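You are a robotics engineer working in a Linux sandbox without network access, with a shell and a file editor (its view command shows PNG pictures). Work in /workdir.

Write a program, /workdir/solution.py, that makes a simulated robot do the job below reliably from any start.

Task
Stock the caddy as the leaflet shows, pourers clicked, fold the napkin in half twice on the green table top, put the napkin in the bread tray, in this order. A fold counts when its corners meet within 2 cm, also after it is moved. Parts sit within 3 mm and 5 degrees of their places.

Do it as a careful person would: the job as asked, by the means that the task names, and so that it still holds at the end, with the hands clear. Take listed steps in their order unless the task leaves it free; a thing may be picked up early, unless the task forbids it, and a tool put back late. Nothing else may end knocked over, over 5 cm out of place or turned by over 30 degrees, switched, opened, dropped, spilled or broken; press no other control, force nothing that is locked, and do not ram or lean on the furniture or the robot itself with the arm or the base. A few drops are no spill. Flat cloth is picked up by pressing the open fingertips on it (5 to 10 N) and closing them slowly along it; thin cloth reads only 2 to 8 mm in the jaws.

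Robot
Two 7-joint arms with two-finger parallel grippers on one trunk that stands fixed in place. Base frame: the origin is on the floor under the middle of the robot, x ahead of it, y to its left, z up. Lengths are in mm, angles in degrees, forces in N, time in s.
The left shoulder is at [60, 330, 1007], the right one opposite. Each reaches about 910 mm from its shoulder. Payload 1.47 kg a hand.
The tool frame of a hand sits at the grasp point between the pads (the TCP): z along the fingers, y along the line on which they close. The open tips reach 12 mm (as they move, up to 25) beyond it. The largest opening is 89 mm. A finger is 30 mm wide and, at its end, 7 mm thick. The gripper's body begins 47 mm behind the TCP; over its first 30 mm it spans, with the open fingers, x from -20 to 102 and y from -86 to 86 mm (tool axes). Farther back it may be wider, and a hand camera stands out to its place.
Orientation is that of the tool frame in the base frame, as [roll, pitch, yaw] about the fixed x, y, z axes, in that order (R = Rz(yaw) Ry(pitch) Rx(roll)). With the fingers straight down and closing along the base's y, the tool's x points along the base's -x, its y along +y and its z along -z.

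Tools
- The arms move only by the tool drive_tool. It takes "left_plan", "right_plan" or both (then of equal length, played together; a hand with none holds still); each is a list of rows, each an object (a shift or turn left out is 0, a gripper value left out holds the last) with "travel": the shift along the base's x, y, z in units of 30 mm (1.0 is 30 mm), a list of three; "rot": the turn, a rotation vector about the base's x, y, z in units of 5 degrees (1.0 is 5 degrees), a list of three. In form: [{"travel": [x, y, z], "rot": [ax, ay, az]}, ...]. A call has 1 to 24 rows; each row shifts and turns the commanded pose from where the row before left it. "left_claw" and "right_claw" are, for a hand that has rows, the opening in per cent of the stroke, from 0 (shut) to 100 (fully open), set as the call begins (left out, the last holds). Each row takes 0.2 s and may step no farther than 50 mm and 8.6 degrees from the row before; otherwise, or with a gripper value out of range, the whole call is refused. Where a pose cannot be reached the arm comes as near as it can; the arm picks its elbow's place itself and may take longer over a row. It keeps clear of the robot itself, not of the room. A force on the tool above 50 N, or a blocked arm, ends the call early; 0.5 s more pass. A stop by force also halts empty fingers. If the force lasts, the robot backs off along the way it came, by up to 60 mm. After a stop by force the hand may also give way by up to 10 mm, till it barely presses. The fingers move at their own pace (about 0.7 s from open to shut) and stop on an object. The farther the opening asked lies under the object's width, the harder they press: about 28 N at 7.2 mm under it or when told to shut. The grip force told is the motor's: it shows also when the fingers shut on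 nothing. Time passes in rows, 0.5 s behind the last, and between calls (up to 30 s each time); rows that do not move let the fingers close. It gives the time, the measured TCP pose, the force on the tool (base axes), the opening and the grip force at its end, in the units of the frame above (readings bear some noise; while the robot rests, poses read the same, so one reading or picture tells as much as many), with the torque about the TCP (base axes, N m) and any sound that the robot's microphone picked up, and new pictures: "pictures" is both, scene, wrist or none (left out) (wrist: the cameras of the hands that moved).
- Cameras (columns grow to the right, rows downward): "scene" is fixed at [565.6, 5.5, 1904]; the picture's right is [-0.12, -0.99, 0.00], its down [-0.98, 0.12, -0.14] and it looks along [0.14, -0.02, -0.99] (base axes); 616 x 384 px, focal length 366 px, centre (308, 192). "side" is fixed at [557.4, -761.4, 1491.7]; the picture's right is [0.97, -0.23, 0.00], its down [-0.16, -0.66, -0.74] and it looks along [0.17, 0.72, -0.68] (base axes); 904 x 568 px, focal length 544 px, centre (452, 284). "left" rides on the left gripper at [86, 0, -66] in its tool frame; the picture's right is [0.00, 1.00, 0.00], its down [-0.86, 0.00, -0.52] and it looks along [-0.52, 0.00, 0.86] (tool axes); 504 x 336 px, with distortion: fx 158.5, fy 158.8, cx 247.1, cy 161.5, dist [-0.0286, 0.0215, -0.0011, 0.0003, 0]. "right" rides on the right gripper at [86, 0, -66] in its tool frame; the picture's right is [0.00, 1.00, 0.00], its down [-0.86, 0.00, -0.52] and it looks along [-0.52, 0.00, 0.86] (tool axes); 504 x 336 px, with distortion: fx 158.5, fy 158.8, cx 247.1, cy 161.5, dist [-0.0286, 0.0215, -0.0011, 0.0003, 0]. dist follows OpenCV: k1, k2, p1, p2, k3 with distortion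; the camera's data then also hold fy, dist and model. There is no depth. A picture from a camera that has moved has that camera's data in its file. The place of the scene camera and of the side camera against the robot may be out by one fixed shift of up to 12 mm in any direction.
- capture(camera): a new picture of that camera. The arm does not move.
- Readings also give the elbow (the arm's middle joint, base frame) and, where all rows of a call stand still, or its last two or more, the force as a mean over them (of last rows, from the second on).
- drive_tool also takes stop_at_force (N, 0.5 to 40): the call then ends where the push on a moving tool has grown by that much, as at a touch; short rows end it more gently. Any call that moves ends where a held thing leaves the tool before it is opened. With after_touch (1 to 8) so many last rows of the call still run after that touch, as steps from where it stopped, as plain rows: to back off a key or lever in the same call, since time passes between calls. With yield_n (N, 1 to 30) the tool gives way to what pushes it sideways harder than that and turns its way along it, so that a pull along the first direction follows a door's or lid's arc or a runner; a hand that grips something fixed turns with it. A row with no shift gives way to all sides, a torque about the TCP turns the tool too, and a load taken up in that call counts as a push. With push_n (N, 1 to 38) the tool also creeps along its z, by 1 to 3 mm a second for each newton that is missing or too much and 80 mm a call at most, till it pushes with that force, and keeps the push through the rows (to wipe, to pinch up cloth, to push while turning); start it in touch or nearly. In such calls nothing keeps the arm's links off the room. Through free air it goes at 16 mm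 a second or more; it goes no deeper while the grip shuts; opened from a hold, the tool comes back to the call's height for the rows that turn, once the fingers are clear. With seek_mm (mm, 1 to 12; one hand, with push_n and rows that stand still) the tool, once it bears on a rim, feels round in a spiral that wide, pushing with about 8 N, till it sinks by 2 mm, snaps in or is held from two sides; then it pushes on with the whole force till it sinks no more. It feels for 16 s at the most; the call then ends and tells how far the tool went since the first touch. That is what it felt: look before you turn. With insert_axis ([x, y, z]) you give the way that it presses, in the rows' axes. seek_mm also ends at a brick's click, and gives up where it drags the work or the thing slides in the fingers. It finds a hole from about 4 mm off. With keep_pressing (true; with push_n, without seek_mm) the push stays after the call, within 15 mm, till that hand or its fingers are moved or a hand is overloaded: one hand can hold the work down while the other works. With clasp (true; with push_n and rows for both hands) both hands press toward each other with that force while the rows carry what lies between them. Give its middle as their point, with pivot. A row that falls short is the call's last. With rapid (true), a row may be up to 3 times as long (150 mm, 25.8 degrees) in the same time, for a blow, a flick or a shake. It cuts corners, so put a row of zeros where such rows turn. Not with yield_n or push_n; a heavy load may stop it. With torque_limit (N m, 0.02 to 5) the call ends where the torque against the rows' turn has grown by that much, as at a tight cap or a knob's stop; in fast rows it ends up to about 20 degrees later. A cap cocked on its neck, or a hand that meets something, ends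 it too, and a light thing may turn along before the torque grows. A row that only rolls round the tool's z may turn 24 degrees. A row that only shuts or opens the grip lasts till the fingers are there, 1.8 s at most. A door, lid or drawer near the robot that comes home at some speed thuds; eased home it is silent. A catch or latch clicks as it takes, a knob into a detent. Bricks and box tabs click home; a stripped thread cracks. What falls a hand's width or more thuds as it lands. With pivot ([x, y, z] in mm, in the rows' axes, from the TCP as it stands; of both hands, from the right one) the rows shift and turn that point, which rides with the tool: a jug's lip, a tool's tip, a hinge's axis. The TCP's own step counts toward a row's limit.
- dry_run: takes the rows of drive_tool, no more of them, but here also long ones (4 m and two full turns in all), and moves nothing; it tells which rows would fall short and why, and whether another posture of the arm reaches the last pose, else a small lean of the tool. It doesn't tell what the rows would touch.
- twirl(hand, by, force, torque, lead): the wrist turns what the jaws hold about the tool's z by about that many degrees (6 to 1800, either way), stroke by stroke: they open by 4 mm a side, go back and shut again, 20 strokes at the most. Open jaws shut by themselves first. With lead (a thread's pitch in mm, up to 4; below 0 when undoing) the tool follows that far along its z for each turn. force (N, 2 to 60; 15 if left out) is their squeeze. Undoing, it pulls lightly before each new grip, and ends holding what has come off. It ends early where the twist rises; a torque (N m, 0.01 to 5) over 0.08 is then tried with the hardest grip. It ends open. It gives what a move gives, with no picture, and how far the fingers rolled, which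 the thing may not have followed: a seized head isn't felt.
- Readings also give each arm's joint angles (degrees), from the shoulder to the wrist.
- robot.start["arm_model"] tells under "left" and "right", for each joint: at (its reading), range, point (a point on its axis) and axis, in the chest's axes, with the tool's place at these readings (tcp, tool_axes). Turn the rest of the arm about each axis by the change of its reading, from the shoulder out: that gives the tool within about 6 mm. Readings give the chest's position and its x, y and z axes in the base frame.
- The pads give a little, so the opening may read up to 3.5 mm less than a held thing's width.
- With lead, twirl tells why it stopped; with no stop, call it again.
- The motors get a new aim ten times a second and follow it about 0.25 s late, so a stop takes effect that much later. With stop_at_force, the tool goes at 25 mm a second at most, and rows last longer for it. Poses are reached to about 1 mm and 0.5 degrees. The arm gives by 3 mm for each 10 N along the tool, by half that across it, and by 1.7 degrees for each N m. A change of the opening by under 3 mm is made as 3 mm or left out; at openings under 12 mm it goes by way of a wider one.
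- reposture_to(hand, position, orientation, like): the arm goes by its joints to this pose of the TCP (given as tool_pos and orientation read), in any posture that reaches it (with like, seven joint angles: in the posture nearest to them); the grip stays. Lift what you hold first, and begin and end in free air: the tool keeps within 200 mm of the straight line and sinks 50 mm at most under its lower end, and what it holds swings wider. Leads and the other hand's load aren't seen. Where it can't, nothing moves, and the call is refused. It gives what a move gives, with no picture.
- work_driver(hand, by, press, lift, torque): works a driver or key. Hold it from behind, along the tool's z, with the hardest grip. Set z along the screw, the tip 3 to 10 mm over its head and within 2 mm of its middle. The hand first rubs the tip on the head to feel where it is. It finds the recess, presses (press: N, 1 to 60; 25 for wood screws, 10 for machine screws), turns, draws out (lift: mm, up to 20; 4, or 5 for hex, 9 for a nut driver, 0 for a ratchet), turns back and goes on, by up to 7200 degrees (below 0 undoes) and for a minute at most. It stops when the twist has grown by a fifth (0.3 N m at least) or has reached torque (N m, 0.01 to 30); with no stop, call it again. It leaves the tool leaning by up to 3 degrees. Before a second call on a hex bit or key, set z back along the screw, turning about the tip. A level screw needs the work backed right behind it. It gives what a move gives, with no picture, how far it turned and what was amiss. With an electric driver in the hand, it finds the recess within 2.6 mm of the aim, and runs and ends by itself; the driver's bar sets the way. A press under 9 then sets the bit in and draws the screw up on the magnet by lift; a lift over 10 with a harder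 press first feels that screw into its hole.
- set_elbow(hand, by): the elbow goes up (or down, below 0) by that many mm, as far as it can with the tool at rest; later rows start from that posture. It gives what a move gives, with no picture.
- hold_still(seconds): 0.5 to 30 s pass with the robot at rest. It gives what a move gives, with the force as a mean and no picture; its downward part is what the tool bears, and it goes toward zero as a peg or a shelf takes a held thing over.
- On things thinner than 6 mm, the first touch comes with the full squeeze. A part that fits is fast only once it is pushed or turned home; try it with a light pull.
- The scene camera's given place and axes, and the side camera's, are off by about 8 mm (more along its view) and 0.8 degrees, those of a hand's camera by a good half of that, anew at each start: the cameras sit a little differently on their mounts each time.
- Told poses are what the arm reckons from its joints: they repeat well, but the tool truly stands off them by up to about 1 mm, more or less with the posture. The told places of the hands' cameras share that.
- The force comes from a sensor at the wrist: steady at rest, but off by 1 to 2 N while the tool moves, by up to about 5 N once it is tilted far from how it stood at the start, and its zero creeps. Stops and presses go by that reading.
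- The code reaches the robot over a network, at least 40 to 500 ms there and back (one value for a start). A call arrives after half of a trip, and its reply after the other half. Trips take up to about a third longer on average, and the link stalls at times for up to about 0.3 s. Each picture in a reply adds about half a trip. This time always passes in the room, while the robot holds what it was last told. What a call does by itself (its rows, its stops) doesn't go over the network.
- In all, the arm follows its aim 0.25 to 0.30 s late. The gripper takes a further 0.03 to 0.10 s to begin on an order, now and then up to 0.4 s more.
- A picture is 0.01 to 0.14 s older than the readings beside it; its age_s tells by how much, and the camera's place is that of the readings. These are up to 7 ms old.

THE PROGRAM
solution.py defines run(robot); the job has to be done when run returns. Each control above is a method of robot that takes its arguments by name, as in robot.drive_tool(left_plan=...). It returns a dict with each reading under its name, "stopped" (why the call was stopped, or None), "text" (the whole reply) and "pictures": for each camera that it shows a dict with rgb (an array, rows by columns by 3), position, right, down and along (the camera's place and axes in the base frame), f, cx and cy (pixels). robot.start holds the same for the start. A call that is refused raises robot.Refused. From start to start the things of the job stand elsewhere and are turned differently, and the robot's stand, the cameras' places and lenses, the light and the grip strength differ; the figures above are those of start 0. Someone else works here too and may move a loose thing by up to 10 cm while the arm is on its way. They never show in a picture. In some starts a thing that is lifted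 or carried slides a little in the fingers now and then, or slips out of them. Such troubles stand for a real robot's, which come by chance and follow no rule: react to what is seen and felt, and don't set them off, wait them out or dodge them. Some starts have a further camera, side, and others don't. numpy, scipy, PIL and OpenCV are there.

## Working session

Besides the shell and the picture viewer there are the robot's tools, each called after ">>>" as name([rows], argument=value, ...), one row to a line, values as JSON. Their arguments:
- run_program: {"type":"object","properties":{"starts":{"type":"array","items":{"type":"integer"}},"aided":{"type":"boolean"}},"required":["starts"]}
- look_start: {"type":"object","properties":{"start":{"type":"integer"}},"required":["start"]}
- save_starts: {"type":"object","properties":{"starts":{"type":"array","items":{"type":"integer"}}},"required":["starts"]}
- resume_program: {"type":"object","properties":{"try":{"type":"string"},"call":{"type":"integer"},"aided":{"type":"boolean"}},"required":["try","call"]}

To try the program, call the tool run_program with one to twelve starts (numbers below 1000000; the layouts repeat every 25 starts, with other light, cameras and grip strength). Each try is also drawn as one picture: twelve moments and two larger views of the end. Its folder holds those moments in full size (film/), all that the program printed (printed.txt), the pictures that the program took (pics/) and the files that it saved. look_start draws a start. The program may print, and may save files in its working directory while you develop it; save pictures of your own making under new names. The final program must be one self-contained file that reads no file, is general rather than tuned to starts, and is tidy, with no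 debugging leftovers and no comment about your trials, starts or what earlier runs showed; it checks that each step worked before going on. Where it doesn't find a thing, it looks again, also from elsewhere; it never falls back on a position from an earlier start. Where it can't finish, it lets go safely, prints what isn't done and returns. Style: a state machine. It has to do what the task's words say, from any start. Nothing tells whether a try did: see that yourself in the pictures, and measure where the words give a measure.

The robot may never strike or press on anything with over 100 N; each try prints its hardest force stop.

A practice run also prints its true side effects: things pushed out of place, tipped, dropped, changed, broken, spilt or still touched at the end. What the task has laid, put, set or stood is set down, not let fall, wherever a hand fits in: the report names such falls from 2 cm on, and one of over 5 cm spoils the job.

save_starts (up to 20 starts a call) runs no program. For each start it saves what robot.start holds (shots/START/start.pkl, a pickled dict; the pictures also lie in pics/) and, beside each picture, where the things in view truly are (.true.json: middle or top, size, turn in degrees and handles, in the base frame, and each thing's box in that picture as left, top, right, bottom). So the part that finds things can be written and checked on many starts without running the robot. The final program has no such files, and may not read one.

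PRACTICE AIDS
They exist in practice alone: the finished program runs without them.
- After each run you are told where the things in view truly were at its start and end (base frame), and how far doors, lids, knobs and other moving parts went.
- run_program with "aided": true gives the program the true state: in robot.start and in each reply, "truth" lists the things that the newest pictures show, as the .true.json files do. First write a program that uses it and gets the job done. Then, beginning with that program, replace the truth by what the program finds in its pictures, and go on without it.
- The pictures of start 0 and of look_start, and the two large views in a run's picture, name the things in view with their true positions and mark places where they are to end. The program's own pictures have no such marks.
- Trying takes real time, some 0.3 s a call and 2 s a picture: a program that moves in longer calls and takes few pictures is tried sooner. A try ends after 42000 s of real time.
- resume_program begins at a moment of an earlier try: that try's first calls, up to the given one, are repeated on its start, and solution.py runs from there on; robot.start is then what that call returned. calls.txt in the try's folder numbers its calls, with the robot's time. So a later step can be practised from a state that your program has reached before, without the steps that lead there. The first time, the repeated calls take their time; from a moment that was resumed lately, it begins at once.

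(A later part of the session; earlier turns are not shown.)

```bash
cd /workdir; cat src/f_caddy.py src/i_run.py
```

```text
# ---------------------------------------------------------------- the caddy's states

TABLE_GUESS = 740.0        # only starts the calibration, which measures the table's height
OVERVIEW = vec(680, -250, 1150)
SURVEY_SPOTS = (((690, -420), (540, -380), (540, -130), (690, -90)),
                ((760, -500), (560, -520), (600, -250), (560, 20), (760, 0)))
LOOK_HEIGHT = 320.0        # of the camera over the table; the hand then clears the stocked caddy
LIFT_OFF = 24.0


class Stocking:
    """The states that stock the caddy with the right hand. Each returns the next one."""

    hand = "right"

    def __init__(self, arms):
        self.arms = arms
        self.steps = list(LEAFLET)
        self.parts = []
        self.tries = Counter()
        self.views, self.unsure, self.trail = [], [], []
        self.caddy = self.part = self.plan = self.held = self.first_look = None

    @property
    def step(self):
        return self.steps[0]

    @property
    def table(self):
        return self.caddy.p[2] - CADDY_SIZE[2]

    def attempt(self, what, most):
        """Counts a try at something within the present step."""
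        self.tries[what, len(self.steps)] += 1
        if self.tries[what, len(self.steps)] > most:
            raise Trouble(f"could not {what}")

    def others(self):
        return [part for part in self.parts if part is not self.part]

    def obstacles(self):
        return np.vstack([part.skin() for part in self.others()] + [caddy_skin(self.caddy)])

    def seat(self):
        """Where the present step's part is to stand."""
        mouth = self.caddy.apply(vec(WELLS[self.step.well][:2], 0))
        for part in self.parts:
            if part.seated and part.kind == self.step.onto:
                mouth = vec((mouth[:2] + part.top[:2]) / 2, part.top[2])
        return standing(mouth - self.step.depth * UP, self.caddy.yaw)

    def look_from(self, spot, height=LOOK_HEIGHT, gap=STROKE):
        """Rises clear of everything and looks straight down on the spot."""
        here, there = self.arms.pose(self.hand), camera_at(vec(spot[:2], self.table + height))
        if here.p[2] < there.p[2] - 30:
            self.arms.move(self.hand, here.at_height(there.p[2]))
        return self.arms.look(self.hand, there, gap=gap)

    def unwind(self):
        if self.arms.wound_up(self.hand):
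            self.arms.move(self.hand, self.arms.pose(self.hand).at_height(rest_pose(self.hand).p[2]))
            self.arms.reposture(self.hand)

    def follow_caddy(self, view, parts):
        """Keeps the caddy's pose, and that of the parts in it, up to date."""
        caddy = track_caddy(view, self.caddy, parts) or self.caddy
        for part in self.parts:
            if part.seated:
                part.pose = caddy @ self.caddy.inverse() @ part.pose
        self.caddy = caddy

    def unmoved(self, view):
        """False if the view shows bare table where a loose part should be. Two surveys settle such a doubt."""
        for part in self.parts:
            if (not part.seated and self.tries["doubt", part.kind] < 2
                    and (likeness(view, part, self.parts, "green") or 0) > 0.8):
                print(f"The {part.kind} is not where it was.")
                self.tries["doubt", part.kind] += 1
                return False
        return True

    def undone(self):
        return [f"the {step.kind} ({step.well})" for step in self.steps]

    def let_go(self):
        if self.first_look and self.part and abs(self.arms.gap(self.hand) - self.part.shape.width) < 4:
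            self.put_back()

    def begin(self):
        for hand in SHOULDERS:
            self.arms.reposture(hand)
        return self.calibrate_right

    def calibrate_right(self):
        arms = self.arms
        self.attempt("find the caddy", 3)
        aside = (self.tries.total() - 1) * vec(-40, 110, 0)
        views = [arms.look(self.hand, camera_at(OVERVIEW + aside), gap=STROKE)]
        caddy = find_caddy(views[0], TABLE_GUESS + CADDY_SIZE[2], z_known=False)
        if caddy is None:
            return self.calibrate_right
        for offset, heading, tilt in (((-10, 0), 0, 31), ((-40, 55), 50, 31), ((-95, 0), 0, 56), ((-40, -65), -50, 31)):
            views.append(arms.look(self.hand, camera_at(caddy.p + vec(offset, 265), heading, tilt)))
        mount, self.caddy, share = calibrate(views, caddy, (20, 20, 20, 5))
        if share < 0.7:
            return self.calibrate_right
        arms.mounts[self.hand] = mount
        return self.calibrate_left

    def calibrate_left(self):
        arms = self.arms
        self.attempt("calibrate the left camera", 2)
        arms.move(self.hand, rest_pose(self.hand).shifted(vec(0, -90, 0)))
        views = [arms.look("left", camera_at(self.caddy.p + vec(offset, 275), heading, tilt), gap=STROKE)
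                 for offset, heading, tilt in (((-70, 175), 0, 35), ((-90, 145), -40, 40), ((-110, 95), -80, 35))]
        arms.move("left", rest_pose("left"))
        mount, _, share = calibrate(views, self.caddy, (0.3, 0.3, 0.01, 0.05))
        if share < 0.6:
            return self.calibrate_left
        arms.mounts["left"] = mount
        return self.find_parts

    def missing(self, parts):
        """Whether fewer loose parts of this step's kind are among them than are still needed."""
        kind = self.step.kind
        return sum(part.kind == kind and not part.seated for part in parts) < sum(step.kind == kind for step in self.steps)

    def find_parts(self):
        """Finds the loose parts that are not known to stand where they did; if need be, from other places too."""
        self.attempt(f"find the {self.step.kind}", 6)
        seated = [part for part in self.parts if part.seated]
        for spots in SURVEY_SPOTS:
            self.unwind()
            self.views = views = [self.look_from(OVERVIEW, OVERVIEW[2] - self.table)]
            self.follow_caddy(views[0], seated)
            views += [self.look_from(spot, LOOK_HEIGHT + 25) for spot in spots]
            kept = [part for part in self.others() if not part.seated and still_there(views, part, self.parts)]
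            wanted = Counter(step.kind for step in self.steps) - Counter(part.kind for part in kept)
            new = survey(views, self.caddy, wanted.elements(), seated + kept, find_any_way if self.parts else find_upright)
            if self.part and self.missing(kept + new) and not self.part.shape.plate:
                new += filter(None, [find_on_caddy(views, self.caddy, self.step.kind, seated + kept + new)])
            if len(new) == wanted.total():
                break
        new = [part for part in new if np.linalg.norm(part.pose.p - self.seat().p) > 5]
        self.unsure = new if self.parts else []
        self.parts = seated + kept + new
        return self.examine

    def examine(self):
        """Looks closely at each part that has come to rest somewhere new, to tell how it stands or lies."""
        for part in self.unsure:
            self.parts.remove(part)
            views = [self.look_from(part.middle - back * towards(0)) for back in (0, 110)]
            self.parts += filter(None, [find_closely(views, self.caddy, part, self.parts)])
        return self.check if self.part and self.missing(self.parts) else self.choose

    def choose(self):
        """Picks the part for this step, makes sure that all is as known, and plans the transfer."""
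        choices = [part for part in self.parts if part.kind == self.step.kind and not part.seated]
        if not choices:
            return self.find_parts
        for part in choices:
            if part.fallen:
                self.part = part
                return self.take_fallen
        self.arms.clicked = False
        self.attempt(f"bring the {self.step.kind} to its place", 6)
        self.unwind()
        view = self.look_from(choices[0].pose.p, gap=choices[0].shape.width + OPENING)
        self.follow_caddy(view, self.parts)
        if not self.unmoved(view):
            return self.find_parts
        ways = []
        for self.part in choices:
            ways += [(plan, self.part) for plan in
                     plan_transfer(self.hand, self.part, self.seat(), self.step.depth, self.obstacles())]
        for self.plan, self.part in sorted(ways, key=lambda way: -way[0].worth):
            pick = grasp_frame(self.part.shape, self.plan.pick_heading, self.plan.tilt).shifted(self.part.pose.p)
            place = grasp_frame(self.part.shape, self.plan.place_heading, self.plan.tilt).shifted(self.seat().p)
            if self.plan.room > 1 and self.arms.can_reach(self.hand, pick, place.shifted(self.plan.way_out[-1]), place):
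                return self.take
        self.attempt(f"find room to take the {self.step.kind}", 2)
        return self.find_parts

    def take(self):
        arms, part, shape = self.arms, self.part, self.part.shape

        def grasp():
            heading = part.pose.yaw if shape.plate else self.plan.pick_heading
            return grasp_frame(shape, heading, self.plan.tilt).shifted(part.pose.p), heading

        hover = grasp()[0].shifted(max(shape.height - shape.grip_low + 10, 35) * UP)
        view = arms.look(self.hand, hover.at_height(arms.pose(self.hand).p[2]), hover)
        pose, share = fit_part([view], part, self.parts)
        if share < 0.45 or np.linalg.norm(pose.p - part.pose.p) > 5 or not self.unmoved(view):
            return self.find_parts
        part.pose = pose
        target, heading = grasp()
        stopped = arms.move(self.hand, target.at_height(hover.p[2]), target.shifted(5 * UP), step=20)
        if not stopped and arms.move(self.hand, target, step=5, stop_at_force=5):
            arms.shift(self.hand, 0.7 * UP)
        if arms.reached(self.hand, target):
            arms.stay(self.hand, gap=0)
        if abs(arms.gap(self.hand) - shape.width + 1) > 3:
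            arms.stay(self.hand, gap=shape.width + OPENING)
            return self.find_parts
        self.first_look = arms.look(self.hand)
        self.held = self.first_look.tool.inverse() @ standing(part.pose.p, heading)
        self.held.p[1] = 0.0
        self.trail = []
        return self.lift

    def slid(self, view):
        """Whether the part no longer shows in the jaws as it did. Each step heeds that twice at the most."""
        self.part.pose = view.tool @ self.held
        if self.tries["slid", len(self.steps)] > 1 or grip_likeness(self.first_look, view, self.part.shape, self.held) > 0.4:
            return False
        print(f"The {self.step.kind} has slid in the jaws.")
        self.tries["slid", len(self.steps)] += 1
        return True

    def lift(self):
        self.arms.shift(self.hand, LIFT_OFF * UP, step=8)
        view = self.arms.look(self.hand)
        return self.put_back if not self.holding() or self.slid(view) else self.carry

    def put_back(self):
        """Sets the part down where it stood, for a new grip; it may hang lower in the jaws than it did."""
        arms, taken = self.arms, self.first_look.tool
        if self.holding() and self.trail:
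            way = [arms.pose(self.hand), *self.trail[::-1], taken.shifted(5 * UP)]
            arms.move(self.hand, *[pose.shifted(30 * UP) for pose in way], step=25)
        if not self.holding():
            return self.lost
        arms.move(self.hand, taken.shifted(-6 * UP), step=4, stop_at_force=3)
        arms.stay(self.hand, gap=self.part.shape.width + OPENING)
        self.part.pose = taken @ self.held
        return self.choose

    def holding(self):
        return self.arms.gap(self.hand) > self.part.shape.width - 4

    def seated_tool(self):
        """The tool's pose at which the held part stands on its seat."""
        seat = self.seat()
        return standing(seat.p, seat.yaw if self.part.shape.plate else self.plan.place_heading) @ self.held.inverse()

    def carry(self):
        arms = self.arms
        start, end = arms.pose(self.hand), self.seated_tool().shifted(self.plan.way_out[1])
        z = carry_height(start, end, self.part.shape, self.held, self.obstacles())
        self.trail = [start.at_height(z), end.at_height(z), end]
        arms.move(self.hand, *self.trail, step=25)
        return self.aim if self.holding() and arms.reached(self.hand, end, 6) else self.put_back

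    def aim(self):
        """Looks at the caddy and at the part in the jaws, and brings the part just over its seat."""
        arms = self.arms
        view = arms.look(self.hand, self.seated_tool().shifted(self.plan.way_out[1]))
        self.part.pose = view.tool @ self.held
        # A pourer's black cap shows too little between the fingers, so it goes by feel alone.
        if not self.holding() or (not self.step.clicks and self.slid(view)):
            return self.put_back
        self.follow_caddy(view, self.parts)
        above = self.seated_tool().shifted(self.plan.way_out[0])
        if arms.move(self.hand, above, step=5, stop_at_force=5):
            return self.put_back
        arms.settle(self.hand, above)
        return self.insert if self.holding() and arms.reached(self.hand, above) else self.put_back

    def insert(self):
        """Lowers the part by feel. Where it bears on a rim, the hand feels round for the opening."""
        arms, goal, depth = self.arms, self.seated_tool(), self.step.depth

        def short():
            return arms.pose(self.hand).p[2] - goal.p[2]

        for force in (6, 13):
            if short() > 1.5 and not arms.clicked:
                arms.shift(self.hand, -(short() + 8 + force * GIVE) * UP, step=4, stop_at_force=force)
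        if short() > depth - 4 and self.holding():
            arms.stay(self.hand, push_n=10, seek_mm=5, insert_axis=[0, 0, -1])
        arms.ease(self.hand)
        if not self.holding():
            return self.lost
        if short() > depth - 4:
            self.tries["rim", len(self.steps)] += 1
            arms.move(self.hand, arms.pose(self.hand).shifted(self.plan.way_out[0]), step=10)
            return self.aim if self.tries["rim", len(self.steps)] % 2 else self.put_back
        arms.stay(self.hand, gap=self.part.shape.width + RELEASE)
        self.part.pose = self.seat()
        self.held = arms.pose(self.hand).inverse() @ standing(self.part.pose.p, (arms.pose(self.hand) @ self.held).yaw)
        return self.click if self.step.clicks and not arms.clicked else self.withdraw

    def click(self):
        """Presses the pourer home with the fingertips on its cap, on both sides of the spout."""
        arms = self.arms
        self.attempt("click the pourer", 4)
        R = facing(self.plan.place_heading, self.plan.tilt)
        cap = self.part.pose.p + (self.part.shape.pieces[0][-1][1] + 2) * UP
        on_cap = Pose(cap - R @ vec(-PAD_WIDTH / 2, 0, tip_reach(13)), R)
        arms.move(self.hand, arms.pose(self.hand).at_height(on_cap.p[2] + 6), on_cap.shifted(6 * UP), step=15)
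        if not arms.reached(self.hand, on_cap.shifted(6 * UP)):
            return self.withdraw
        arms.stay(self.hand, gap=13)
        arms.move(self.hand, on_cap.shifted(-10 * UP), step=3, stop_at_force=4)
        for force in (18, 28, 38):
            if not arms.clicked:
                arms.stay(self.hand, rows=3, push_n=force, insert_axis=arms.downwards(self.hand).tolist())
        if not arms.clicked:
            arms.shift(self.hand, 6 * GIVE * arms.downwards(self.hand), step=2)
        arms.ease(self.hand, rise=6)
        arms.stay(self.hand, gap=self.part.shape.width + RELEASE)
        return self.withdraw

    def withdraw(self):
        here, base = self.arms.pose(self.hand), self.seated_tool()
        way = [Pose(vec(here.p[:2], base.p[2]) + shift, here.R) for shift in self.plan.way_out]
        self.arms.move(self.hand, *[pose for pose in way if pose.p[2] > here.p[2]], step=25)
        return self.check

    def check(self):
        """Looks from above and from the front whether the part stands in its place."""
        part, seat = self.part, self.seat()
        height = max(LOOK_HEIGHT - 20, seat.p[2] + part.shape.height - self.table + 190)
        views = [self.look_from(seat.p - back * towards(seat.yaw), height) for back in (0, 110)]
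        part.pose = seat
        self.follow_caddy(views[0], self.parts)
        part.pose = self.seat()
        pose, share = fit_part(views, part, self.parts)
        raised = fit_part(views, Part(part.kind, part.pose.shifted(12 * UP)), self.others())[1]
        colour = max(likeness(view, part, self.parts) or 0 for view in views)
        if share < max(0.45, raised - 0.15) or colour < 0.3 or np.linalg.norm(pose.p - part.pose.p) > 5:
            print(f"The {part.kind} is not in its place.")
            return self.find_parts
        part.pose = standing((pose.p + part.pose.p) / 2, seat.yaw)
        if self.step.clicks and not self.arms.clicked:
            part.pose = pose
            above = grasp_frame(part.shape, self.plan.place_heading, self.plan.tilt).shifted(part.pose.p)
            self.arms.move(self.hand, *[above.shifted(shift) for shift in self.plan.way_out[:0:-1]],
                           above.shifted(30 * UP), gap=part.shape.width + RELEASE)
            return self.click
        self.parts = self.others() + [part]
        part.seated, self.part = True, None
        self.steps.pop(0)
        return self.choose if self.steps else None

    def lost(self):
        print(f"The {self.step.kind} has left the jaws.")
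        self.arms.stay(self.hand, gap=self.part.shape.width + OPENING)
        return self.find_parts

    def take_fallen(self):
        """Plans the move that brings a fallen part nearer to standing, and grips the part for it."""
        arms, part, width = self.arms, self.part, self.part.shape.width
        print(f"The {part.kind} has to be stood up.")
        self.attempt(f"stand the {part.kind} up", 7)
        self.unwind()
        spots = bare_spots(self.views, self.table, self.parts, SHOULDERS[self.hand])
        for grip, *self.trail in itertools.islice(plan_righting(self.hand, part, spots, self.obstacles()), 16):
            above = grip.at_height(max(arms.pose(self.hand).p[2], self.trail[0].p[2]))
            if arms.can_reach(self.hand, above, grip, *self.trail):
                break
        else:
            raise Trouble(f"could not find room to stand the {part.kind} up")
        self.held = grip.inverse() @ part.pose
        view = arms.look(self.hand, above, grip.shifted(60 * UP), gap=width + OPENING)
        pose, share = fit_part([view], part, self.parts)
        if share < 0.25 or (likeness(view, part, self.parts, "green") or 0) > 0.8:
            return self.find_parts
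        grip = pose @ self.held.inverse()
        stopped = arms.move(self.hand, grip.shifted(60 * UP), grip.shifted(25 * UP), step=20)
        if stopped or arms.move(self.hand, grip, step=5, stop_at_force=4):
            arms.ease(self.hand, rise=3)
        if arms.reached(self.hand, grip, 9):
            arms.stay(self.hand, gap=0)
        if abs(arms.gap(self.hand) - width) > 4:
            arms.stay(self.hand, gap=width + OPENING)
            return self.find_parts
        return self.turn_over

    def turn_over(self):
        """Swings the part over to a bare spot and sets it down by feel."""
        arms, (up, over, end) = self.arms, self.trail
        arms.move(self.hand, arms.pose(self.hand).at_height(up.p[2]), over, end.shifted(12 * UP), step=20, turn=6)
        if not self.holding():
            return self.lost
        arms.move(self.hand, arms.pose(self.hand).at_height(end.p[2] - 5), step=4, stop_at_force=3)
        arms.ease(self.hand)
        arms.stay(self.hand, gap=self.part.shape.width + OPENING)
        self.part.pose = end @ self.held
        self.unsure = [self.part]
        return self.examine


# ---------------------------------------------------------------- the job

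def park(arms):
    """Takes both hands straight up, clear of everything."""
    for hand in SHOULDERS:
        here = arms.pose(hand)
        if here.p[2] < rest_pose(hand).p[2] - 120:
            arms.move(hand, here.at_height(rest_pose(hand).p[2] - 60))


def run(robot):
    arms = Arms(robot)
    stocking = Stocking(arms)
    jobs = [stocking, Folding(arms, stocking)]
    try:
        while jobs:
            state = jobs[0].begin
            while state:
                state = state()
            jobs.pop(0)
        print("The caddy is stocked, and the napkin lies folded in the bread tray.")
    except (Trouble, robot.Refused) as trouble:
        print(f"Stopped: {trouble}. Not done:", ", ".join(item for job in jobs for item in job.undone()))
        jobs[0].let_go()
    park(arms)
```

```bash
cd /workdir; cat src/g_cloth.py src/h_napkin.py
```

```text
# ---------------------------------------------------------------- finding the table's edge, the napkin and the tray

TRAY_SIZE, TRAY_FLOOR, TRAY_RIM = 235.0, 6.0, 35.0
CORNERS = ((-1, 1), (-1, -1), (1, 1), (1, -1))         # near left, near right, far left, far right


def find_table_edge(view, z):
    """A pose on the table's near edge with its x axis into the table, or None."""
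    chart = Chart((300, -250), (700, 450), 1.5)
    green, seen = chart.lay(view, view.colour("green"), z), chart.lay(view, ~view.hand(), z) > 0.99
    step = cv2.filter2D(green, -1, np.float32([[-1] * 12 + [0] + [1] * 12]) / 12)
    step[cv2.erode(np.uint8(seen), np.ones((1, 25), np.uint8)) == 0] = 0
    rows = np.flatnonzero(step.max(1) > 0.7)
    if len(rows) < 100:
        return None
    x, y = chart.place(np.column_stack([np.argmax(step[rows] > 0.7, axis=1), rows])).T
    x = x + chart.cell * np.array([np.argmax(step[row, column:column + 12])
                                   for row, column in zip(rows, np.argmax(step[rows] > 0.7, axis=1))])
    line = least_squares(lambda k: k[0] + k[1] * y - x, (np.percentile(x, 25), 0), loss="cauchy", f_scale=1.5)
    if np.sum(np.abs(line.fun) < 3) < 100:
        return None
    return standing(vec(line.x[0] - 1, 0, z), -math.degrees(math.atan(line.x[1])))


def find_tray(view, table):
    """The pose of the tray's floor, or None."""
    for middle, short, long, heading in wooden_blocks(view, table + TRAY_RIM, Chart((400, 50), (1100, 800), 2.0)):
        if abs(short - TRAY_SIZE) < 25 and abs(long - TRAY_SIZE) < 25:
            return standing(vec(middle, table + TRAY_FLOOR), wrap(heading, 90))
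    return None


@dataclass
class Cloth:
    """The napkin as it lies: its outline and its corners, in its own axes."""
    pose: Pose
    outline: np.ndarray
    corners: np.ndarray

    @property
    def size(self):
        return (self.corners * np.column_stack([CORNERS, np.zeros(4)])).sum(0)[:2] / 2


def find_corner(view, guess, corner, reach):
    """The place of that corner of the cloth near the guessed pose, or None."""
    inner, outer = 22, 8
    steps = np.arange(-reach - inner, reach + outer) + 0.5
    grid = np.stack(np.meshgrid(steps * corner[0], steps * corner[1], [0]), -1)[:, :, 0]
    pixels = view.project(guess.apply(grid))
    signs = np.float32((view.colour("white black") - view.colour("green")) * ~view.hand())
    pattern = np.pad(np.ones((inner, inner), np.float32), (0, outer), constant_values=-1)
    match = cv2.matchTemplate(sample(signs, pixels) * view.inside(pixels), pattern / pattern.size, cv2.TM_CCORR)
    _, best, _, cell = cv2.minMaxLoc(match)
    return guess.apply(vec((vec(cell) - reach) * corner, 0)) if best > 0.6 else None


def cloth_patch(view, edge, z):
    """A chart, and on it the largest patch of cloth within the table's top; None for that if there is none."""
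    chart = Chart(edge.p[:2] + (-60, -300), edge.p[:2] + (500, 700), 1.5)
    on_table = (chart.grid - edge.p[:2]) @ edge.R[:2, 0] > 4
    cloth = np.uint8((chart.lay(view, view.colour("white black") * ~view.hand(), z) > 0.5) & on_table)
    cloth = cv2.morphologyEx(cv2.morphologyEx(cloth, cv2.MORPH_OPEN, disc(2)), cv2.MORPH_CLOSE, disc(2))
    contours = cv2.findContours(cloth, cv2.RETR_EXTERNAL, cv2.CHAIN_APPROX_NONE)[0]
    patch = max(contours, key=cv2.contourArea, default=None)
    return chart, patch if patch is not None and cv2.contourArea(patch) * chart.cell ** 2 > 100 ** 2 else None


def find_cloth(view, edge, z, yaw):
    """The cloth, with that of its axes as x which lies nearest to the yaw; None if there is none."""
    chart, patch = cloth_patch(view, edge, z)
    if patch is None:
        return None
    middle, _, angle = cv2.minAreaRect(patch)
    pose = standing(vec(chart.place(middle), z), yaw + wrap(angle - yaw, 90))
    outline = pose.local(np.column_stack([chart.place(patch[:, 0]), np.full(len(patch), z)]))
    corners = []
    for corner in CORNERS:
        rough = pose.apply(outline[np.argmax(outline[:, :2] @ corner)])
        fine = find_corner(view, Pose(rough, pose.R), corner, 12)
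        corners.append(rough if fine is None else fine)
    return Cloth(pose, outline, pose.local(corners))


def follow_cloth(view, edge, cloth):
    """The pose at which the cloth's known outline fits what lies on the table, or None."""
    chart, patch = cloth_patch(view, edge, cloth.pose.p[2])
    if patch is None:
        return None
    border = cv2.drawContours(np.ones(chart.grid.shape[:2], np.uint8), [patch], 0, 0)
    inside = cv2.drawContours(np.zeros_like(border), [patch], 0, 1, cv2.FILLED)
    distance = cv2.distanceTransform(border, cv2.DIST_L2, cv2.DIST_MASK_PRECISE) * (1 - 2.0 * inside) * chart.cell
    points = cloth.outline[edge.local(cloth.pose.apply(cloth.outline))[:, 0] > 15]

    def place(x):
        return standing(cloth.pose.p + vec(x[:2], 0), cloth.pose.yaw + x[2])

    def misfit(x):
        return map_coordinates(distance, chart.cells(place(x).apply(points)).T[::-1], order=1, mode="nearest")

    result = least_squares(lambda x: misfit(x - 10), np.full(3, 10.0), loss="soft_l1", f_scale=2, diff_step=0.02)
    return place(result.x - 10) if np.mean(np.abs(result.fun) < 6) > 0.85 else None


# ---------------------------------------------------------------- the napkin's states

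SIDES = {"left": 1, "right": -1}
INSET = 17.0               # of the fingers' middle from the cloth's side
SCOOP_TILT = 42.0
FOUR_LAYERS = 2.85         # the least that they read in the jaws
BUNCHED = 7.5              # a greater reading tells of a crumple between the pads
# For no, one and two folds: how far the cloth is to hang over the table's edge, and for each hand
# how far it leans outwards and the posture from which it takes the cloth.
OVERHANGS = (18.0, 22.0, 23.0)
OUTWARDS, INWARDS = [5, 5, 8, 152, 150, 25, -52], [107, 38, -57, 151, 20, -17, 133]
HOLDS = ({"left": (18, OUTWARDS), "right": (0, INWARDS)},
         {"left": (27, OUTWARDS), "right": (18, [62, 30, -12, 145, 24, -37, 113])},
         {"left": (0, INWARDS)})
# For each fold, the fingertips' way to the far edge as x, z and tilt, in three stretches.
ARCS = ((((-155, 140, 5), (-95, 102, 0), (-61, 68, 0)), ((-40, 42, 0),), ((-20, 18, 0),)),
        (((-150, 145, 5), (-100, 125, 0), (-65, 83, 0)), ((-45, 47, 0),), ((-22, 28, 0),)))
LAGS = ((5, 3, 0), (0, 0, 0))      # of the left hand, in each of those stretches
CARRY_INSET = 42.0         # of the hand that carries the folded napkin, from its own corners
ROLL_OUT = vec(21, 11)     # the hand's last move on the tray's floor, which rolls out a drooping corner


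class Folding:
    """The states that fold the napkin and lay it in the tray. Each returns the next one.

    The cloth is slid a little over the table's near edge and taken there by its faces.
    """

    def __init__(self, arms, stocking):
        self.arms, self.stocking = arms, stocking
        self.folds = 0
        self.tries = Counter()
        self.edge = self.tray = self.cloth = self.side = self.lane = self.holds = self.far = self.stroke = None

    @property
    def table(self):
        return self.edge.p[2]

    @property
    def hands(self):
        return list(HOLDS[self.folds])

    @property
    def overhang(self):
        """After two failed grips the cloth is put out less far, where it droops less, and then farther."""
        return OVERHANGS[self.folds] + (0, 0, -4, 3, 0)[self.tries["take the napkin", self.folds]]

    @property
    def span(self):
        return np.linalg.norm(self.holds["left"] - self.holds["right"])

    def attempt(self, what, most):
        self.tries[what, self.folds] += 1
        if self.tries[what, self.folds] > most:
            raise Trouble(f"could not {what}")

    def tips_at(self, hand, place, tilt=0.0, lean=None, frame=None):
        """The tool's pose with its shut tips at that place, from the table's edge, and its camera outwards."""
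        lean = HOLDS[self.folds][hand][0] if lean is None else lean
        R = spin("y", -tilt) @ spin("x", -SIDES[hand] * lean) @ facing(90 * SIDES[hand], 0)
        return (frame or self.edge) @ Pose(place - R[:, 2] * tip_reach(0), R)

    def look_down(self, place, height):
        """The left camera's view from over the place, with the right hand out of the way."""
        arms, there = self.arms, camera_at(vec(place[:2], self.stocking.table + height))
        for hand in SIDES:
            if arms.pose(hand).p[2] < self.stocking.table + 200:
                arms.move(hand, arms.pose(hand).at_height(self.stocking.table + 220))
        if np.linalg.norm(arms.pose("right").p - rest_pose("right").p) > 20:
            arms.move("right", arms.pose("right").at_height(1020), rest_pose("right"))
        if arms.wound_up("left") or np.linalg.norm(turn_between(arms.pose("left").R, there.R)) > 45:
            arms.reposture("left", Pose(vec(520, 220, 1020), there.R))
        return arms.look("left", there, gap=STROKE)

    def look_at_tray(self):
        spots = [self.tray.p[:2] - (100, 0)] if self.tray else []
        for spot in spots + [(600, 450), (650, 300), (650, 600)]:
            self.tray = find_tray(self.look_down(spot, 340), self.table)
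            if self.tray:
                return
        raise Trouble("could not find the bread tray")

    def undone(self):
        return ["the first fold", "the second fold", "laying the napkin in the tray"][self.folds:]

    def begin(self):
        self.attempt("find the table's edge", 3)
        aside = (self.tries.total() - 1) * vec(15, -60)
        self.edge = find_table_edge(self.look_down((550, 100) + aside, 380), self.stocking.table)
        if self.edge is None:
            return self.begin
        self.look_at_tray()
        tray = self.tray.apply(np.column_stack([CORNERS, np.zeros(4)]) * TRAY_SIZE / 2)
        caddy = self.edge.local(caddy_skin(self.stocking.caddy))[:, 1].max()
        self.lane = min(caddy + 222, (caddy + self.edge.local(tray)[:, 1].min()) / 2)
        return self.measure

    def measure(self):
        """Takes the napkin's outline anew, and checks that it is folded as it should be by now."""
        self.attempt("find the napkin as it should lie", 3)
        aside = (self.tries["find the napkin as it should lie", self.folds] - 1) * vec(40, -50, 0)
        view = self.look_down(self.edge.apply(vec(60, self.lane, 0) + aside), (380, 330, 280)[self.folds])
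        cloth = find_cloth(view, self.edge, self.table + 1 + 2 * self.folds, self.edge.yaw + (0, 90, 0)[self.folds])
        if cloth is None:
            return self.measure
        self.side = self.side or cloth.size.mean()
        if np.abs(cloth.size - self.side * vec(((1, 1), (1, 0.48), (0.48, 0.48))[self.folds])).max() > 25:
            return self.measure
        self.cloth = cloth
        return self.slide if self.folds == 0 else self.turn

    def ends(self):
        """The left and the right corner of the side that is to be taken, in the cloth's axes."""
        return self.cloth.corners[[1, 3] if self.folds == 2 else [0, 1]]

    def grips(self):
        """Where each hand is to take the cloth, in the cloth's axes."""
        left, right = self.ends()
        if self.folds == 2:
            return {"left": right + CARRY_INSET * unit(left - right)}
        inset = INSET * unit(right - left)
        return {"left": left + inset, "right": right - inset}

    def goal(self):
        """The cloth's pose at which it hangs evenly over the table's edge."""
        left, right = self.ends()
        pose = standing(np.zeros(3), 90 - bearing(left - right))
        return self.edge @ pose.shifted(vec(-self.overhang - pose.apply(left)[0], self.lane, self.cloth.pose.p[2] - self.table))

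    def shove(self, starts, force):
        """Presses the fingertips on the cloth, and moves it to its goal."""
        arms, cloth, goal = self.arms, self.cloth, self.goal()
        press = {"push_n": force, "insert_axis": [0, 0, -1]}
        arms.move_both({hand: [pose.shifted(30 * UP), pose.shifted(3 * UP)] for hand, pose in starts.items()}, step=25)
        for _ in range(4):
            if min(arms.force(hand)[2] for hand in starts) < force / 2:
                arms.stay(*starts, rows=2, **press)
        turn = wrap(goal.yaw - cloth.pose.yaw)
        stages = [standing(cloth.pose.p + share * (goal.p - cloth.pose.p), cloth.pose.yaw + share * turn)
                  for share in np.linspace(0, 1, 2 + int(abs(turn) / 7.5))[1:]]
        arms.move_both({hand: [stage @ cloth.pose.inverse() @ arms.pose(hand) for stage in stages] for hand in starts},
                       step=15, **press)
        arms.move_both({hand: [arms.pose(hand).shifted(40 * UP)] for hand in starts}, step=20)
        cloth.pose = goal
        return self.follow

    def slide(self):
        """Draws the open napkin to the table's edge by its near corners."""
        self.attempt("slide the napkin to the table's edge", 8)
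        starts = {}
        for hand, grip in self.grips().items():
            place = self.edge.local(self.cloth.pose.apply(grip + (32, -SIDES[hand] * 12, 0)))
            starts[hand] = self.tips_at(hand, np.maximum(place, (12, -np.inf, 0)), lean=0)
        self.arms.move_both({hand: [pose.shifted(200 * UP)] for hand, pose in starts.items()}, gap=0)
        return self.shove(starts, 5)

    def turn(self):
        """Turns the folded napkin and brings it to the table's edge, with the open left hand on its middle."""
        self.attempt("turn the napkin", 8)
        turn = wrap(self.goal().yaw - self.cloth.pose.yaw)
        heading = self.cloth.pose.yaw + wrap(-turn / 2 - self.cloth.pose.yaw, 45 if self.folds == 2 else 90)
        if self.folds == 1 and abs(turn) > 45:
            heading = self.cloth.pose.yaw - 90
        start = Pose(self.cloth.pose.p + tip_reach(STROKE) * UP, facing(heading, 0))
        self.arms.move("left", start.shifted(120 * UP), gap=STROKE)
        return self.shove({"left": start}, 7)

    def follow(self):
        """Looks where the napkin has come to lie."""
        view = self.look_down(self.edge.apply(vec(40, self.lane, 0)), (350, 330, 250)[self.folds])
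        pose = follow_cloth(view, self.edge, self.cloth)
        if pose is None:
            return self.measure
        self.cloth.pose, goal = pose, self.goal()
        misses = [self.edge.local(pose.apply(grip)) - self.edge.local(goal.apply(grip)) for grip in self.grips().values()]
        if np.abs(misses)[:, 0].max() > 3.5 or np.abs(misses)[:, 1].max() > 15 or abs(wrap(pose.yaw - goal.yaw)) > 8:
            return self.slide if self.folds == 0 else self.turn
        if self.folds == 2:
            self.look_at_tray()
        return self.take

    def reach_each(self, *legs, **options):
        """Moves the holding hands; a leg is a function of the hand that gives the place of its tips and its tilt."""
        return self.arms.move_both({hand: [self.tips_at(hand, *leg(hand)) for leg in legs] for hand in self.hands},
                                   **options)

    def over_edge(self, x, z, tilt=SCOOP_TILT):
        return lambda hand: (vec(x, self.holds[hand][1], z), tilt)

    def take(self):
        """Shuts the jaws on the overhanging cloth, the lower finger passing close by the table's edge."""
        arms = self.arms
        self.attempt("take the napkin", 4)
        self.holds = {hand: self.edge.local(self.cloth.pose.apply(grip)) for hand, grip in self.grips().items()}
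        for hand in self.hands:
            arms.reposture(hand, self.tips_at(hand, *self.over_edge(-30, 130)(hand)), HOLDS[self.folds][hand][1])

        def bite(hand):
            back = 2.5 + PAD_WIDTH / 2 * math.sin(math.radians(HOLDS[self.folds][hand][0]))
            return vec(-0.7 * back - 1, self.holds[hand][1], 0.7 * back), SCOOP_TILT

        self.reach_each(self.over_edge(-32, 40), self.over_edge(-32, -3), bite, step=25, gap=(45, 50, 60)[self.folds])
        arms.stay(*self.hands, gap=0)
        for hand in self.bunched() * 2:
            if hand in self.bunched():
                arms.stay(hand, gap=32)
                arms.stay(hand, gap=0)
        tries = self.tries["take the napkin", self.folds]
        taken = self.holding() and (not self.bunched() or tries > 3)
        if taken and self.folds == 2:
            self.reach_each(self.over_edge(-6, 25), step=12)
            taken = arms.gap("left") > FOUR_LAYERS or tries > 2
            if not taken:
                self.reach_each(self.over_edge(-6, 8), step=12)
        if not taken:
            arms.stay(*self.hands, gap=45)
            self.reach_each(self.over_edge(-35, 0), self.over_edge(-35, 100), step=25)
            return self.follow
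        return self.raise_flap if self.folds < 2 else self.carry

    def holding(self):
        return min(self.arms.gap(hand) for hand in self.hands) > 0.15

    def bunched(self):
        return [hand for hand in self.hands if self.arms.gap(hand) > BUNCHED]

    def sight_corners(self, reach):
        """Each hand's camera looks where the far corner on its side lies."""
        for hand in self.hands:
            view = self.arms.look(hand)
            found = find_corner(view, self.edge @ Pose(self.far[hand]), (1, SIDES[hand]), reach)
            if found is not None:
                self.far[hand] = self.edge.local(found)

    def raise_flap(self):
        """Lifts the near edge, and draws the napkin nearer, so that both hands can reach its far edge."""
        self.reach_each(self.over_edge(-5, 30), self.over_edge(-52, 92, 28), self.over_edge(25, 140, 12), step=22)
        self.far = {hand: vec(self.side - 109, self.edge.local(self.cloth.pose.apply(corner))[1], 1 + self.folds)
                    for hand, corner in zip(SIDES, self.cloth.corners[2:])}
        return self.lay_flap if self.holding() else self.lost

    def flap_frame(self):
        """On the far edge, midway between where the two hands are to lay it.

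        The wide first flap goes only half way aside to meet a skew edge, lest it buckle.
        At the second fold the napkin's own corners come first.
        """
        left, right = self.far["left"], self.far["right"]
        across = unit(left - right)
        if self.folds:
            middle = right + across * (INSET + self.span / 2)
        else:
            middle = (left + right) / 2 + across * (sum(self.holds.values()) - left - right)[1] / 4
        return self.edge @ standing(vec(middle[:2], 0), bearing(across) - 90)

    def swing(self, legs, step, lag=0):
        """Moves both hands, with the cloth slack between them; a leg gives x and z at the far edge, and the tilt."""
        frame, lean = self.flap_frame(), None if self.folds else 0
        offsets = {"left": vec(-lag, self.span / 2 - 1, 0), "right": vec(0, 1 - self.span / 2, 0)}
        self.arms.move_both({hand: [self.tips_at(hand, vec(x, 0, z) + offset, tilt, lean, frame) for x, z, tilt in legs]
                             for hand, offset in offsets.items()}, step=step)

    def lay_flap(self):
        """Lays the flap over; the lower layer may creep meanwhile, so it is sighted again before each stretch."""
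        for legs, lag, reach in zip(ARCS[self.folds], LAGS[self.folds], (35, 20, 14)):
            self.sight_corners(reach)
            self.swing(legs, 18, lag)
            if not self.holding():
                return self.lost
        self.arms.stay(*self.hands, gap=16)
        x, z, _ = legs[-1]
        self.swing([(x + 40, z, 9), (x + 40, 60, 9), (x - 120, 220, 0)], 25)
        self.folds += 1
        return self.measure

    def lost(self):
        print("The napkin has left the jaws.")
        self.let_go()
        return self.measure

    def let_go(self):
        self.arms.stay(*SIDES, gap=30)

    def carry(self):
        """Lifts the folded napkin by one side, and lays it into the tray, its free side first."""
        arms, grip = self.arms, self.edge.R.T @ self.goal().R @ self.grips()["left"]
        half, aside = -grip[0], grip[1]
        depth = -self.holds["left"][0] - 3
        length = 2 * half - depth + max(abs(aside) - 20, 0) / 2
        frame = standing(self.tray.p, wrap(self.tray.yaw + 15, 90) - 15)
        self.reach_each(self.over_edge(-3, 45), self.over_edge(45, 140, 35), self.over_edge(100, length + 60, 28), step=22)

        def at(x, y, z):
            return self.tips_at("left", vec(x, y, z), 28, frame=frame)

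        first, last = vec(half + 16, -20), vec(depth - half + 13, aside + 5)
        arms.move("left", at(*first, length + 55), step=25)
        arms.stay("left", rows=2)
        if not self.holding():
            return self.lost
        way = [at(*(first + share * (last - ROLL_OUT - first)), height * length)
               for share, height in ((0, 1.04), (0.34, 0.9), (0.66, 0.66), (0.87, 0.34))]
        arms.move("left", *way, at(*(last - ROLL_OUT), 12), step=15)
        arms.move("left", at(*last, 12), step=8)
        arms.stay("left", gap=20)
        arms.shift("left", -45 * arms.pose("left").R[:, 2], step=15)
        self.stroke = [at(*(last + (x, 16 - CARRY_INSET)), z) for x, z in ((30, 60), (30, 12), (-22, 12), (-22, 150))]
        return self.smooth

    def smooth(self):
        """Strokes over the corners with the shut fingertips, as they may have stayed standing up."""
        self.arms.move("left", *self.stroke, step=15, gap=0)
        return self.check

    def check(self):
        view = self.look_down(self.tray.p - vec(90, 0, 0), 300)
        cloth = find_cloth(view, self.edge, self.tray.p[2] + 4, self.tray.yaw)
        if cloth is None or np.abs(self.tray.local(cloth.pose.apply(cloth.outline))[:, :2]).max() > TRAY_SIZE / 2:
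            raise Trouble("the napkin does not lie in the tray")
        return None
```

```bash
cd /workdir; cat dev/f12.py; echo ------; cat dev/f11.py; echo ------; cat dev/_t.py; echo ------; cat dev/hook.py; echo -----; cat dev/lib.py; echo ----; cat dev/f7.py
```

```text
exec(open('/workdir/dev/lib.py').read())
caddy=standing((810,-225,762)); H='right'; R={}
for L in range(0,25,2):
    loose=true_parts(layout(L)); seated=[]
    for n,st in enumerate(LEAFLET):
        mouth=caddy.apply(vec(WELLS[st.well][:2],0))
        for q in seated:
            if q.kind==st.onto: mouth=q.top
        seat=standing(mouth-st.depth*UP); best=[]
        for p in [p for p in loose if p.kind==st.kind]:
            others=np.vstack([q.skin() for q in loose+seated if q is not p]+[caddy_skin(caddy)])
            best+=[(pl.worth,pl,p) for pl in plan_transfer(H,p,seat,st.depth,others)]
        w,pl,p=max(best,key=lambda b:b[0]); loose.remove(p); seated.append(Part(st.kind,seat,True))
        pose=grasp_frame(p.shape,pl.place_heading,pl.tilt).shifted(seat.p)
        R.setdefault(n,[]).append((pl.room,max(strain(H,pose.shifted(s)) for s in pl.way_out),pl.tilt,np.linalg.norm(pl.way_out[1][:2])))
for n,r in R.items(): r=np.array(r); print(LEAFLET[n].kind,'room min %.1f'%r[:,0].min(),'strain max %.3f'%r[:,1].max(),'tilts',r[:,2].astype(int),'back',(r[:,3]>1).sum())
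------
exec(open('/workdir/dev/lib.py').read())
caddy=standing((810,-225,762))
L=[('salt shaker',(623,-99,740)),('toothpick pot',(645,-377,740)),('pepper shaker',(618,-257,740)),('toothpick cover',(543,-253,740)),('oil bottle',(838,-165,748)),('vinegar bottle',(838,-285,748)),('number stand',(838,-225,748)),('table number',(838,-225,850)),('pourer',(838,-165,838))]
K=[Part(k,standing(p)) for k,p in L]; others=np.vstack([q.skin() for q in K]+[caddy_skin(caddy)])
p=Part('pourer',standing((664.3,-115.2,740)))
for tilt in (0,10,25,32,40,48,60):
    print(tilt,[(round(h),round(r)) for w,r,h in pick_options('right',p,tilt,others)])
print([(round(x.room,1),x.tilt) for x in plan_transfer('right',p,standing((838,-285,838)),10,others)])
------

import random
_carry=Stocking.carry; _drop={}
def carry(s):
    n=10-len(s.steps)
    if n in _drop:
        u=_drop.pop(n); arms=s.arms
        start,end=arms.pose(s.hand),s.seated_tool().shifted(s.plan.way_out[1])
        z=carry_height(start,end,s.part.shape,s.held,s.obstacles())
        arms.move(s.hand,start.at_height(z),start.at_height(z).blend(end.at_height(z),u),step=25)
        log('DROP',s.part.kind,u,(arms.pose(s.hand)@s.held).p)
        arms.move(s.hand,start.at_height(z).blend(end.at_height(z),min(1,u+.4)),step=25,gap=s.part.shape.width+5)
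        arms.stay(s.hand,gap=0); s.trail=[arms.pose(s.hand)]
        return s.put_back
    return _carry(s)
Stocking.carry=carry
def run(robot):
    rnd=random.Random(int(robot.start['left_tool_pos'][0]*10))
    k=rnd.randrange(3)
    for n in range(k,10,3): _drop[n]=rnd.uniform(0,.45)
    arms=Arms(robot); st=Stocking(arms); state=st.begin
    try:
        while state: state=state()
        print('stocked')
    except (Trouble,robot.Refused) as t:
        print('Stopped',t); st.let_go()
    park(arms)
------


# ======== dev hook
import builtins,pickle,traceback,functools,time
_log=open('log.txt','w'); _S={'t':0,'shots':[],'state':'','last':None,'truth':[]}
def log(*a): builtins.print(*[np.round(x,2) if isinstance(x,(np.ndarray,float,np.floating)) else x for x in a],file=_log,flush=True)
def print(*a): log('PRINT',*a); builtins.print(f"{_S['t']:.0f}s",*a)
class Spy:
    def __init__(s,r): s.r=r; s.start=r.start; s.Refused=r.Refused; s.n=0; _S['last']=r.start
    def __getattr__(s,name):
        def call(**k):
            s.n+=1
            try: r=getattr(s.r,name)(**k)
            except s.r.Refused as e: log('  #%d'%s.n,name,'REFUSED',e); raise
            if name=='capture':
                _S['shots'].append((f"{len(_S['shots'])} {_S['state']}",k['camera'],r,{a:b for a,b in _S['last'].items() if a not in('pictures','truth')})); _S['truth']=r.get('truth') or []
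                log('  #%d'%s.n,'shot',len(_S['shots'])-1,k['camera'],*[('NAP',np.array(t['own_corners'],int).tolist(),t['lies_open'],t['top_z']) for t in _S['truth'] if t['name']=='napkin' and 'Fold' in _S['state']])
            elif name=='dry_run':
                if 'short' in r['text']: log('  #%d'%s.n,r['text'][:200])
            else:
                _S['last']=r; _S['t']=r['t']
                for h in ('left','right'):
                    if h+'_plan' in k or k.get('hand')==h:
                        log('  #%d'%s.n,r['t'],h[0],len(k.get(h+'_plan',[])),{a:b for a,b in k.items() if a in('stop_at_force','push_n','seek_mm')} or '',r[h+'_tool_pos'],'F',r[h+'_ft_force'],'gap',r[h+'_finger_gap'],(r['stopped'] or '')[:110],r.get('heard',''),*((np.round(r[h+'_joint angles']).astype(int).tolist(),r[h+'_finger_force']) if 'Fold' in _S['state'] else ()),*[l[:150] for l in r['text'].split('\n') if 'short' in l])
            return r
        return call
def _wrap(name,show):
    f=globals()[name]
    def g(*a,**k):
        r=f(*a,**k)
        try: show(r,*a,**k)
        except Exception: log(traceback.format_exc())
        return r
    globals()[name]=g
def _true(kind,p):
    c=[t for t in _S['truth'] if t['name']==kind and 'centre' in t]
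    return min(c,key=lambda t:np.linalg.norm(np.array(t['centre'])-p)) if c else None
def _fp(r,views,part,*a,**k):
    if len(views)<=2 and 'examine' not in _S['state']:
        mid=r[0].apply(part.shape.height/2*UP); t=_true(part.kind,mid)
        log('    fit',part.kind,r[0].p,'moved',r[0].p-part.pose.p,'yaw',r[0].yaw,'share',r[1],*(('err',mid-t['centre'],'tilt',t['tilt'],'yaw',t['yaw']+90) if t else ()))
_wrap('fit_part',_fp)
_wrap('survey',lambda r,*a:log('    survey',*[(p.kind,np.round(p.middle[:2]).tolist(),round(p.pose.lean),(lambda t:t and round(float(np.linalg.norm(p.middle[:2]-t['centre'][:2])),1))(_true(p.kind,p.pose.p))) for p in r]))
_wrap('calibrate',lambda r,*a:log('    calibrate',r[0],r[1].p,r[1].yaw,r[2]))
_wrap('fit_caddy',lambda r,*a:log('    caddy',r[0].p,r[0].yaw,r[1],r[2]))
_wrap('grip_likeness',lambda r,*a:log('    grip',r))
def _fc(r,views,caddy,part,others):
    t=_true(part.kind,part.middle)
    log('    CLOSE',part.kind,'was',part.middle,round(part.pose.lean),'now',*((r.middle,round(r.pose.lean),round(bearing(r.pose.R[:,2]))) if r else (None,)),'true',t and (t['centre'],t['tilt'],t['yaw']))
_wrap('find_closely',_fc)
_wrap('find_on_caddy',lambda r,*a:log('    on caddy',r and r.pose.p))
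_wrap('find_table_edge',lambda r,*a:log('    edge',r and r.p,r and r.yaw))
_wrap('find_tray',lambda r,*a:log('    tray',r and r.p,r and r.yaw,[(t['top'],t['yaw']) for t in _S['truth'] if t['name']=='bread tray' and 'top' in t]))
_wrap('find_cloth',lambda r,*a:log('    cloth',*((r.pose.p,r.pose.yaw,r.size,np.round(r.pose.apply(r.corners)[:,:2]).tolist()) if r else ())))
_wrap('follow_cloth',lambda r,v,e,c:log('    follow',*((r.p,r.yaw,'miss',r.p-c.pose.p,r.yaw-c.pose.yaw,np.round(r.apply(c.corners)[:,:2]).tolist()) if r else ())))
_wrap('find_corner',lambda r,v,g,c,reach:reach>12 and log('    corner',c,r))
def _states(cls):
    for n,f in list(vars(cls).items()):
        if callable(f) and f.__code__.co_argcount==1 and n not in('step','table','others','obstacles','seat','holding','seated_tool','grips','goal','reach_each','look_at_tray','unwind','undone','let_go','ends','flap_frame','bunched'):
            def mk(f,n):
                @functools.wraps(f)
                def g(s):
                    old=_S['state']; _S['state']=f'{cls.__name__}.{n}'
                    log(_S['state'],s.step.kind if getattr(s,'steps',None) else '',*((s.plan,) if n=='take' and cls is Stocking else ()))
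                    r=f(s)
                    if cls is Folding and n in('take','raise_flap','lay_flap','carry','turn'): s.arms.robot.capture(camera='side' if 'side' in s.arms.robot.start['pictures'] else 'scene')
                    if cls is Folding and n=='take': log('    holds',*s.holds.values())
                    if n in('aim','lift') and cls is Stocking:
                        mid=s.part.pose.apply(s.part.shape.height/2*UP); t=_true(s.part.kind,mid)
                        if t: log('    INHAND',n,s.part.kind,'true-belief',t['centre']-mid,'tilt',t['tilt'],'lean',s.part.pose.lean)
                    return r
                return g
            setattr(cls,n,mk(f,n))
for _c in ('Stocking','Folding'):
    if _c in globals(): _states(globals()[_c])
_stay=Arms.stay
def _stay2(s,*h,**k):
    if 'Fold' in _S['state'] and k.get('gap') in(16,20): s.robot.capture(camera='left')
    return _stay(s,*h,**k)
Arms.stay=_stay2
_run=run
def run(robot):
    try: _run(Spy(robot))
    except Exception: log(traceback.format_exc()); builtins.print('CRASH',traceback.format_exc()[-400:])
    pickle.dump(_S['shots'],open('explore.pkl','wb'))
-----
import glob,pickle,json,sys,time
src=''.join(open(f).read() for f in sorted(glob.glob('/workdir/src/[a-z]_*.py')))
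exec(compile(src,'src','exec'))
np.set_printoptions(precision=2,suppress=True,linewidth=160)
def true_parts(truth):
    out=[]
    for t in truth:
        if t['name'] in SHAPES and 'centre' in t:
            out.append(Part(t['name'],standing(vec(t['centre'][:2],t['foot_top_z'][0]),wrap(t['yaw']+90,180))))
    return out
def layout(s):
    seen={}
    for f in glob.glob(f'/workdir/shots/{s%25}/pics/*.true.json'):
        T=json.load(open(f)); T=T if isinstance(T,list) else T.get('things',T)
        for t in T:
            if 'centre' in t: seen[(t['name'],tuple(t['centre']))]=t
    return list(seen.values())
sys.path.insert(0,'/workdir/dev')
from mont import mont,up
def load(run):
    S=pickle.load(open(glob.glob(f'/workdir/runs/{run}')[0]+'/explore.pkl','rb')); return {s[0]:s for s in S}
def view_of(s,mount=np.zeros(6)):
    tag,h,r,l=s[:4]
    return View(r['pictures'][h],mount,Pose(l[h+'_tool_pos'],spin('xyz',l[h+'_orientation'])),l[h+'_finger_gap'])
RUNS=['010_start0','010_start1','010_start2','010_start5','010_start8','010_start14','009_start9','009_start3']
def shots(run): return pickle.load(open(glob.glob(f'/workdir/runs/{run}')[0]+'/explore.pkl','rb'))
----
exec(open('/workdir/dev/lib.py').read())
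import re
def merit(V,G,q,K): return fit_part(V,q,K)[1]+filling(V,G,q)
def surveys(run):
    S=pickle.load(open(run+'/explore.pkl','rb')); L=open(run+'/log.txt').read()
    c=re.findall(r'calibrate \[(.*?)\] \[(.*?)\] (\S+)',L)[0]
    mount=np.array(c[0].split(),float); caddy=standing(np.array(c[1].split(),float),float(c[2]))
    for m in re.finditer(r'Stocking.find_parts.*?shot (\d+)',L,re.S):
        i=int(m.group(1)); T={}
        for j in range(i,i+5):
            for t in S[j][2]['truth']:
                if t['name'] in SHAPES and 'centre' in t: T[t['name'],tuple(t['centre'])]=t
        P=true_parts(T.values())
        for p in P: p.pose.p[2]+=caddy.p[2]-762
        yield i,[view_of(S[j],mount) for j in range(i,i+5)],P,caddy,list(T.values())
if __name__=='__main__':
  for run in sorted(glob.glob('/workdir/runs/020_*')+glob.glob('/workdir/runs/019_*'))[int(sys.argv[1])::2]:
    for n,(i,V,P,c,T) in enumerate(surveys(run)):
        if n==0 and run[-1] not in '15': continue
        out=[]; G=[open_ground(v,c.p[2]-22,P) for v in V]; H=[~v.hidden(P) for v in V]
        for kind in ('number stand','salt shaker','pepper shaker','toothpick cover','pourer','vinegar bottle','table number'):
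            F=survey(V,c,[kind],P,find_any_way); q=kind!='table number' and find_on_caddy(V,c,kind,P)
            if F: out.append((kind,'T',round(F[0].pose.lean),np.round(F[0].middle).tolist(),round(merit(V,G,F[0],P),2)))
            if q: out.append((kind,'C',round(q.pose.lean),np.round(q.middle).tolist(),round(merit(V,H,q,P),2)))
        print(run[-7:],i,len(P),out,flush=True)
```

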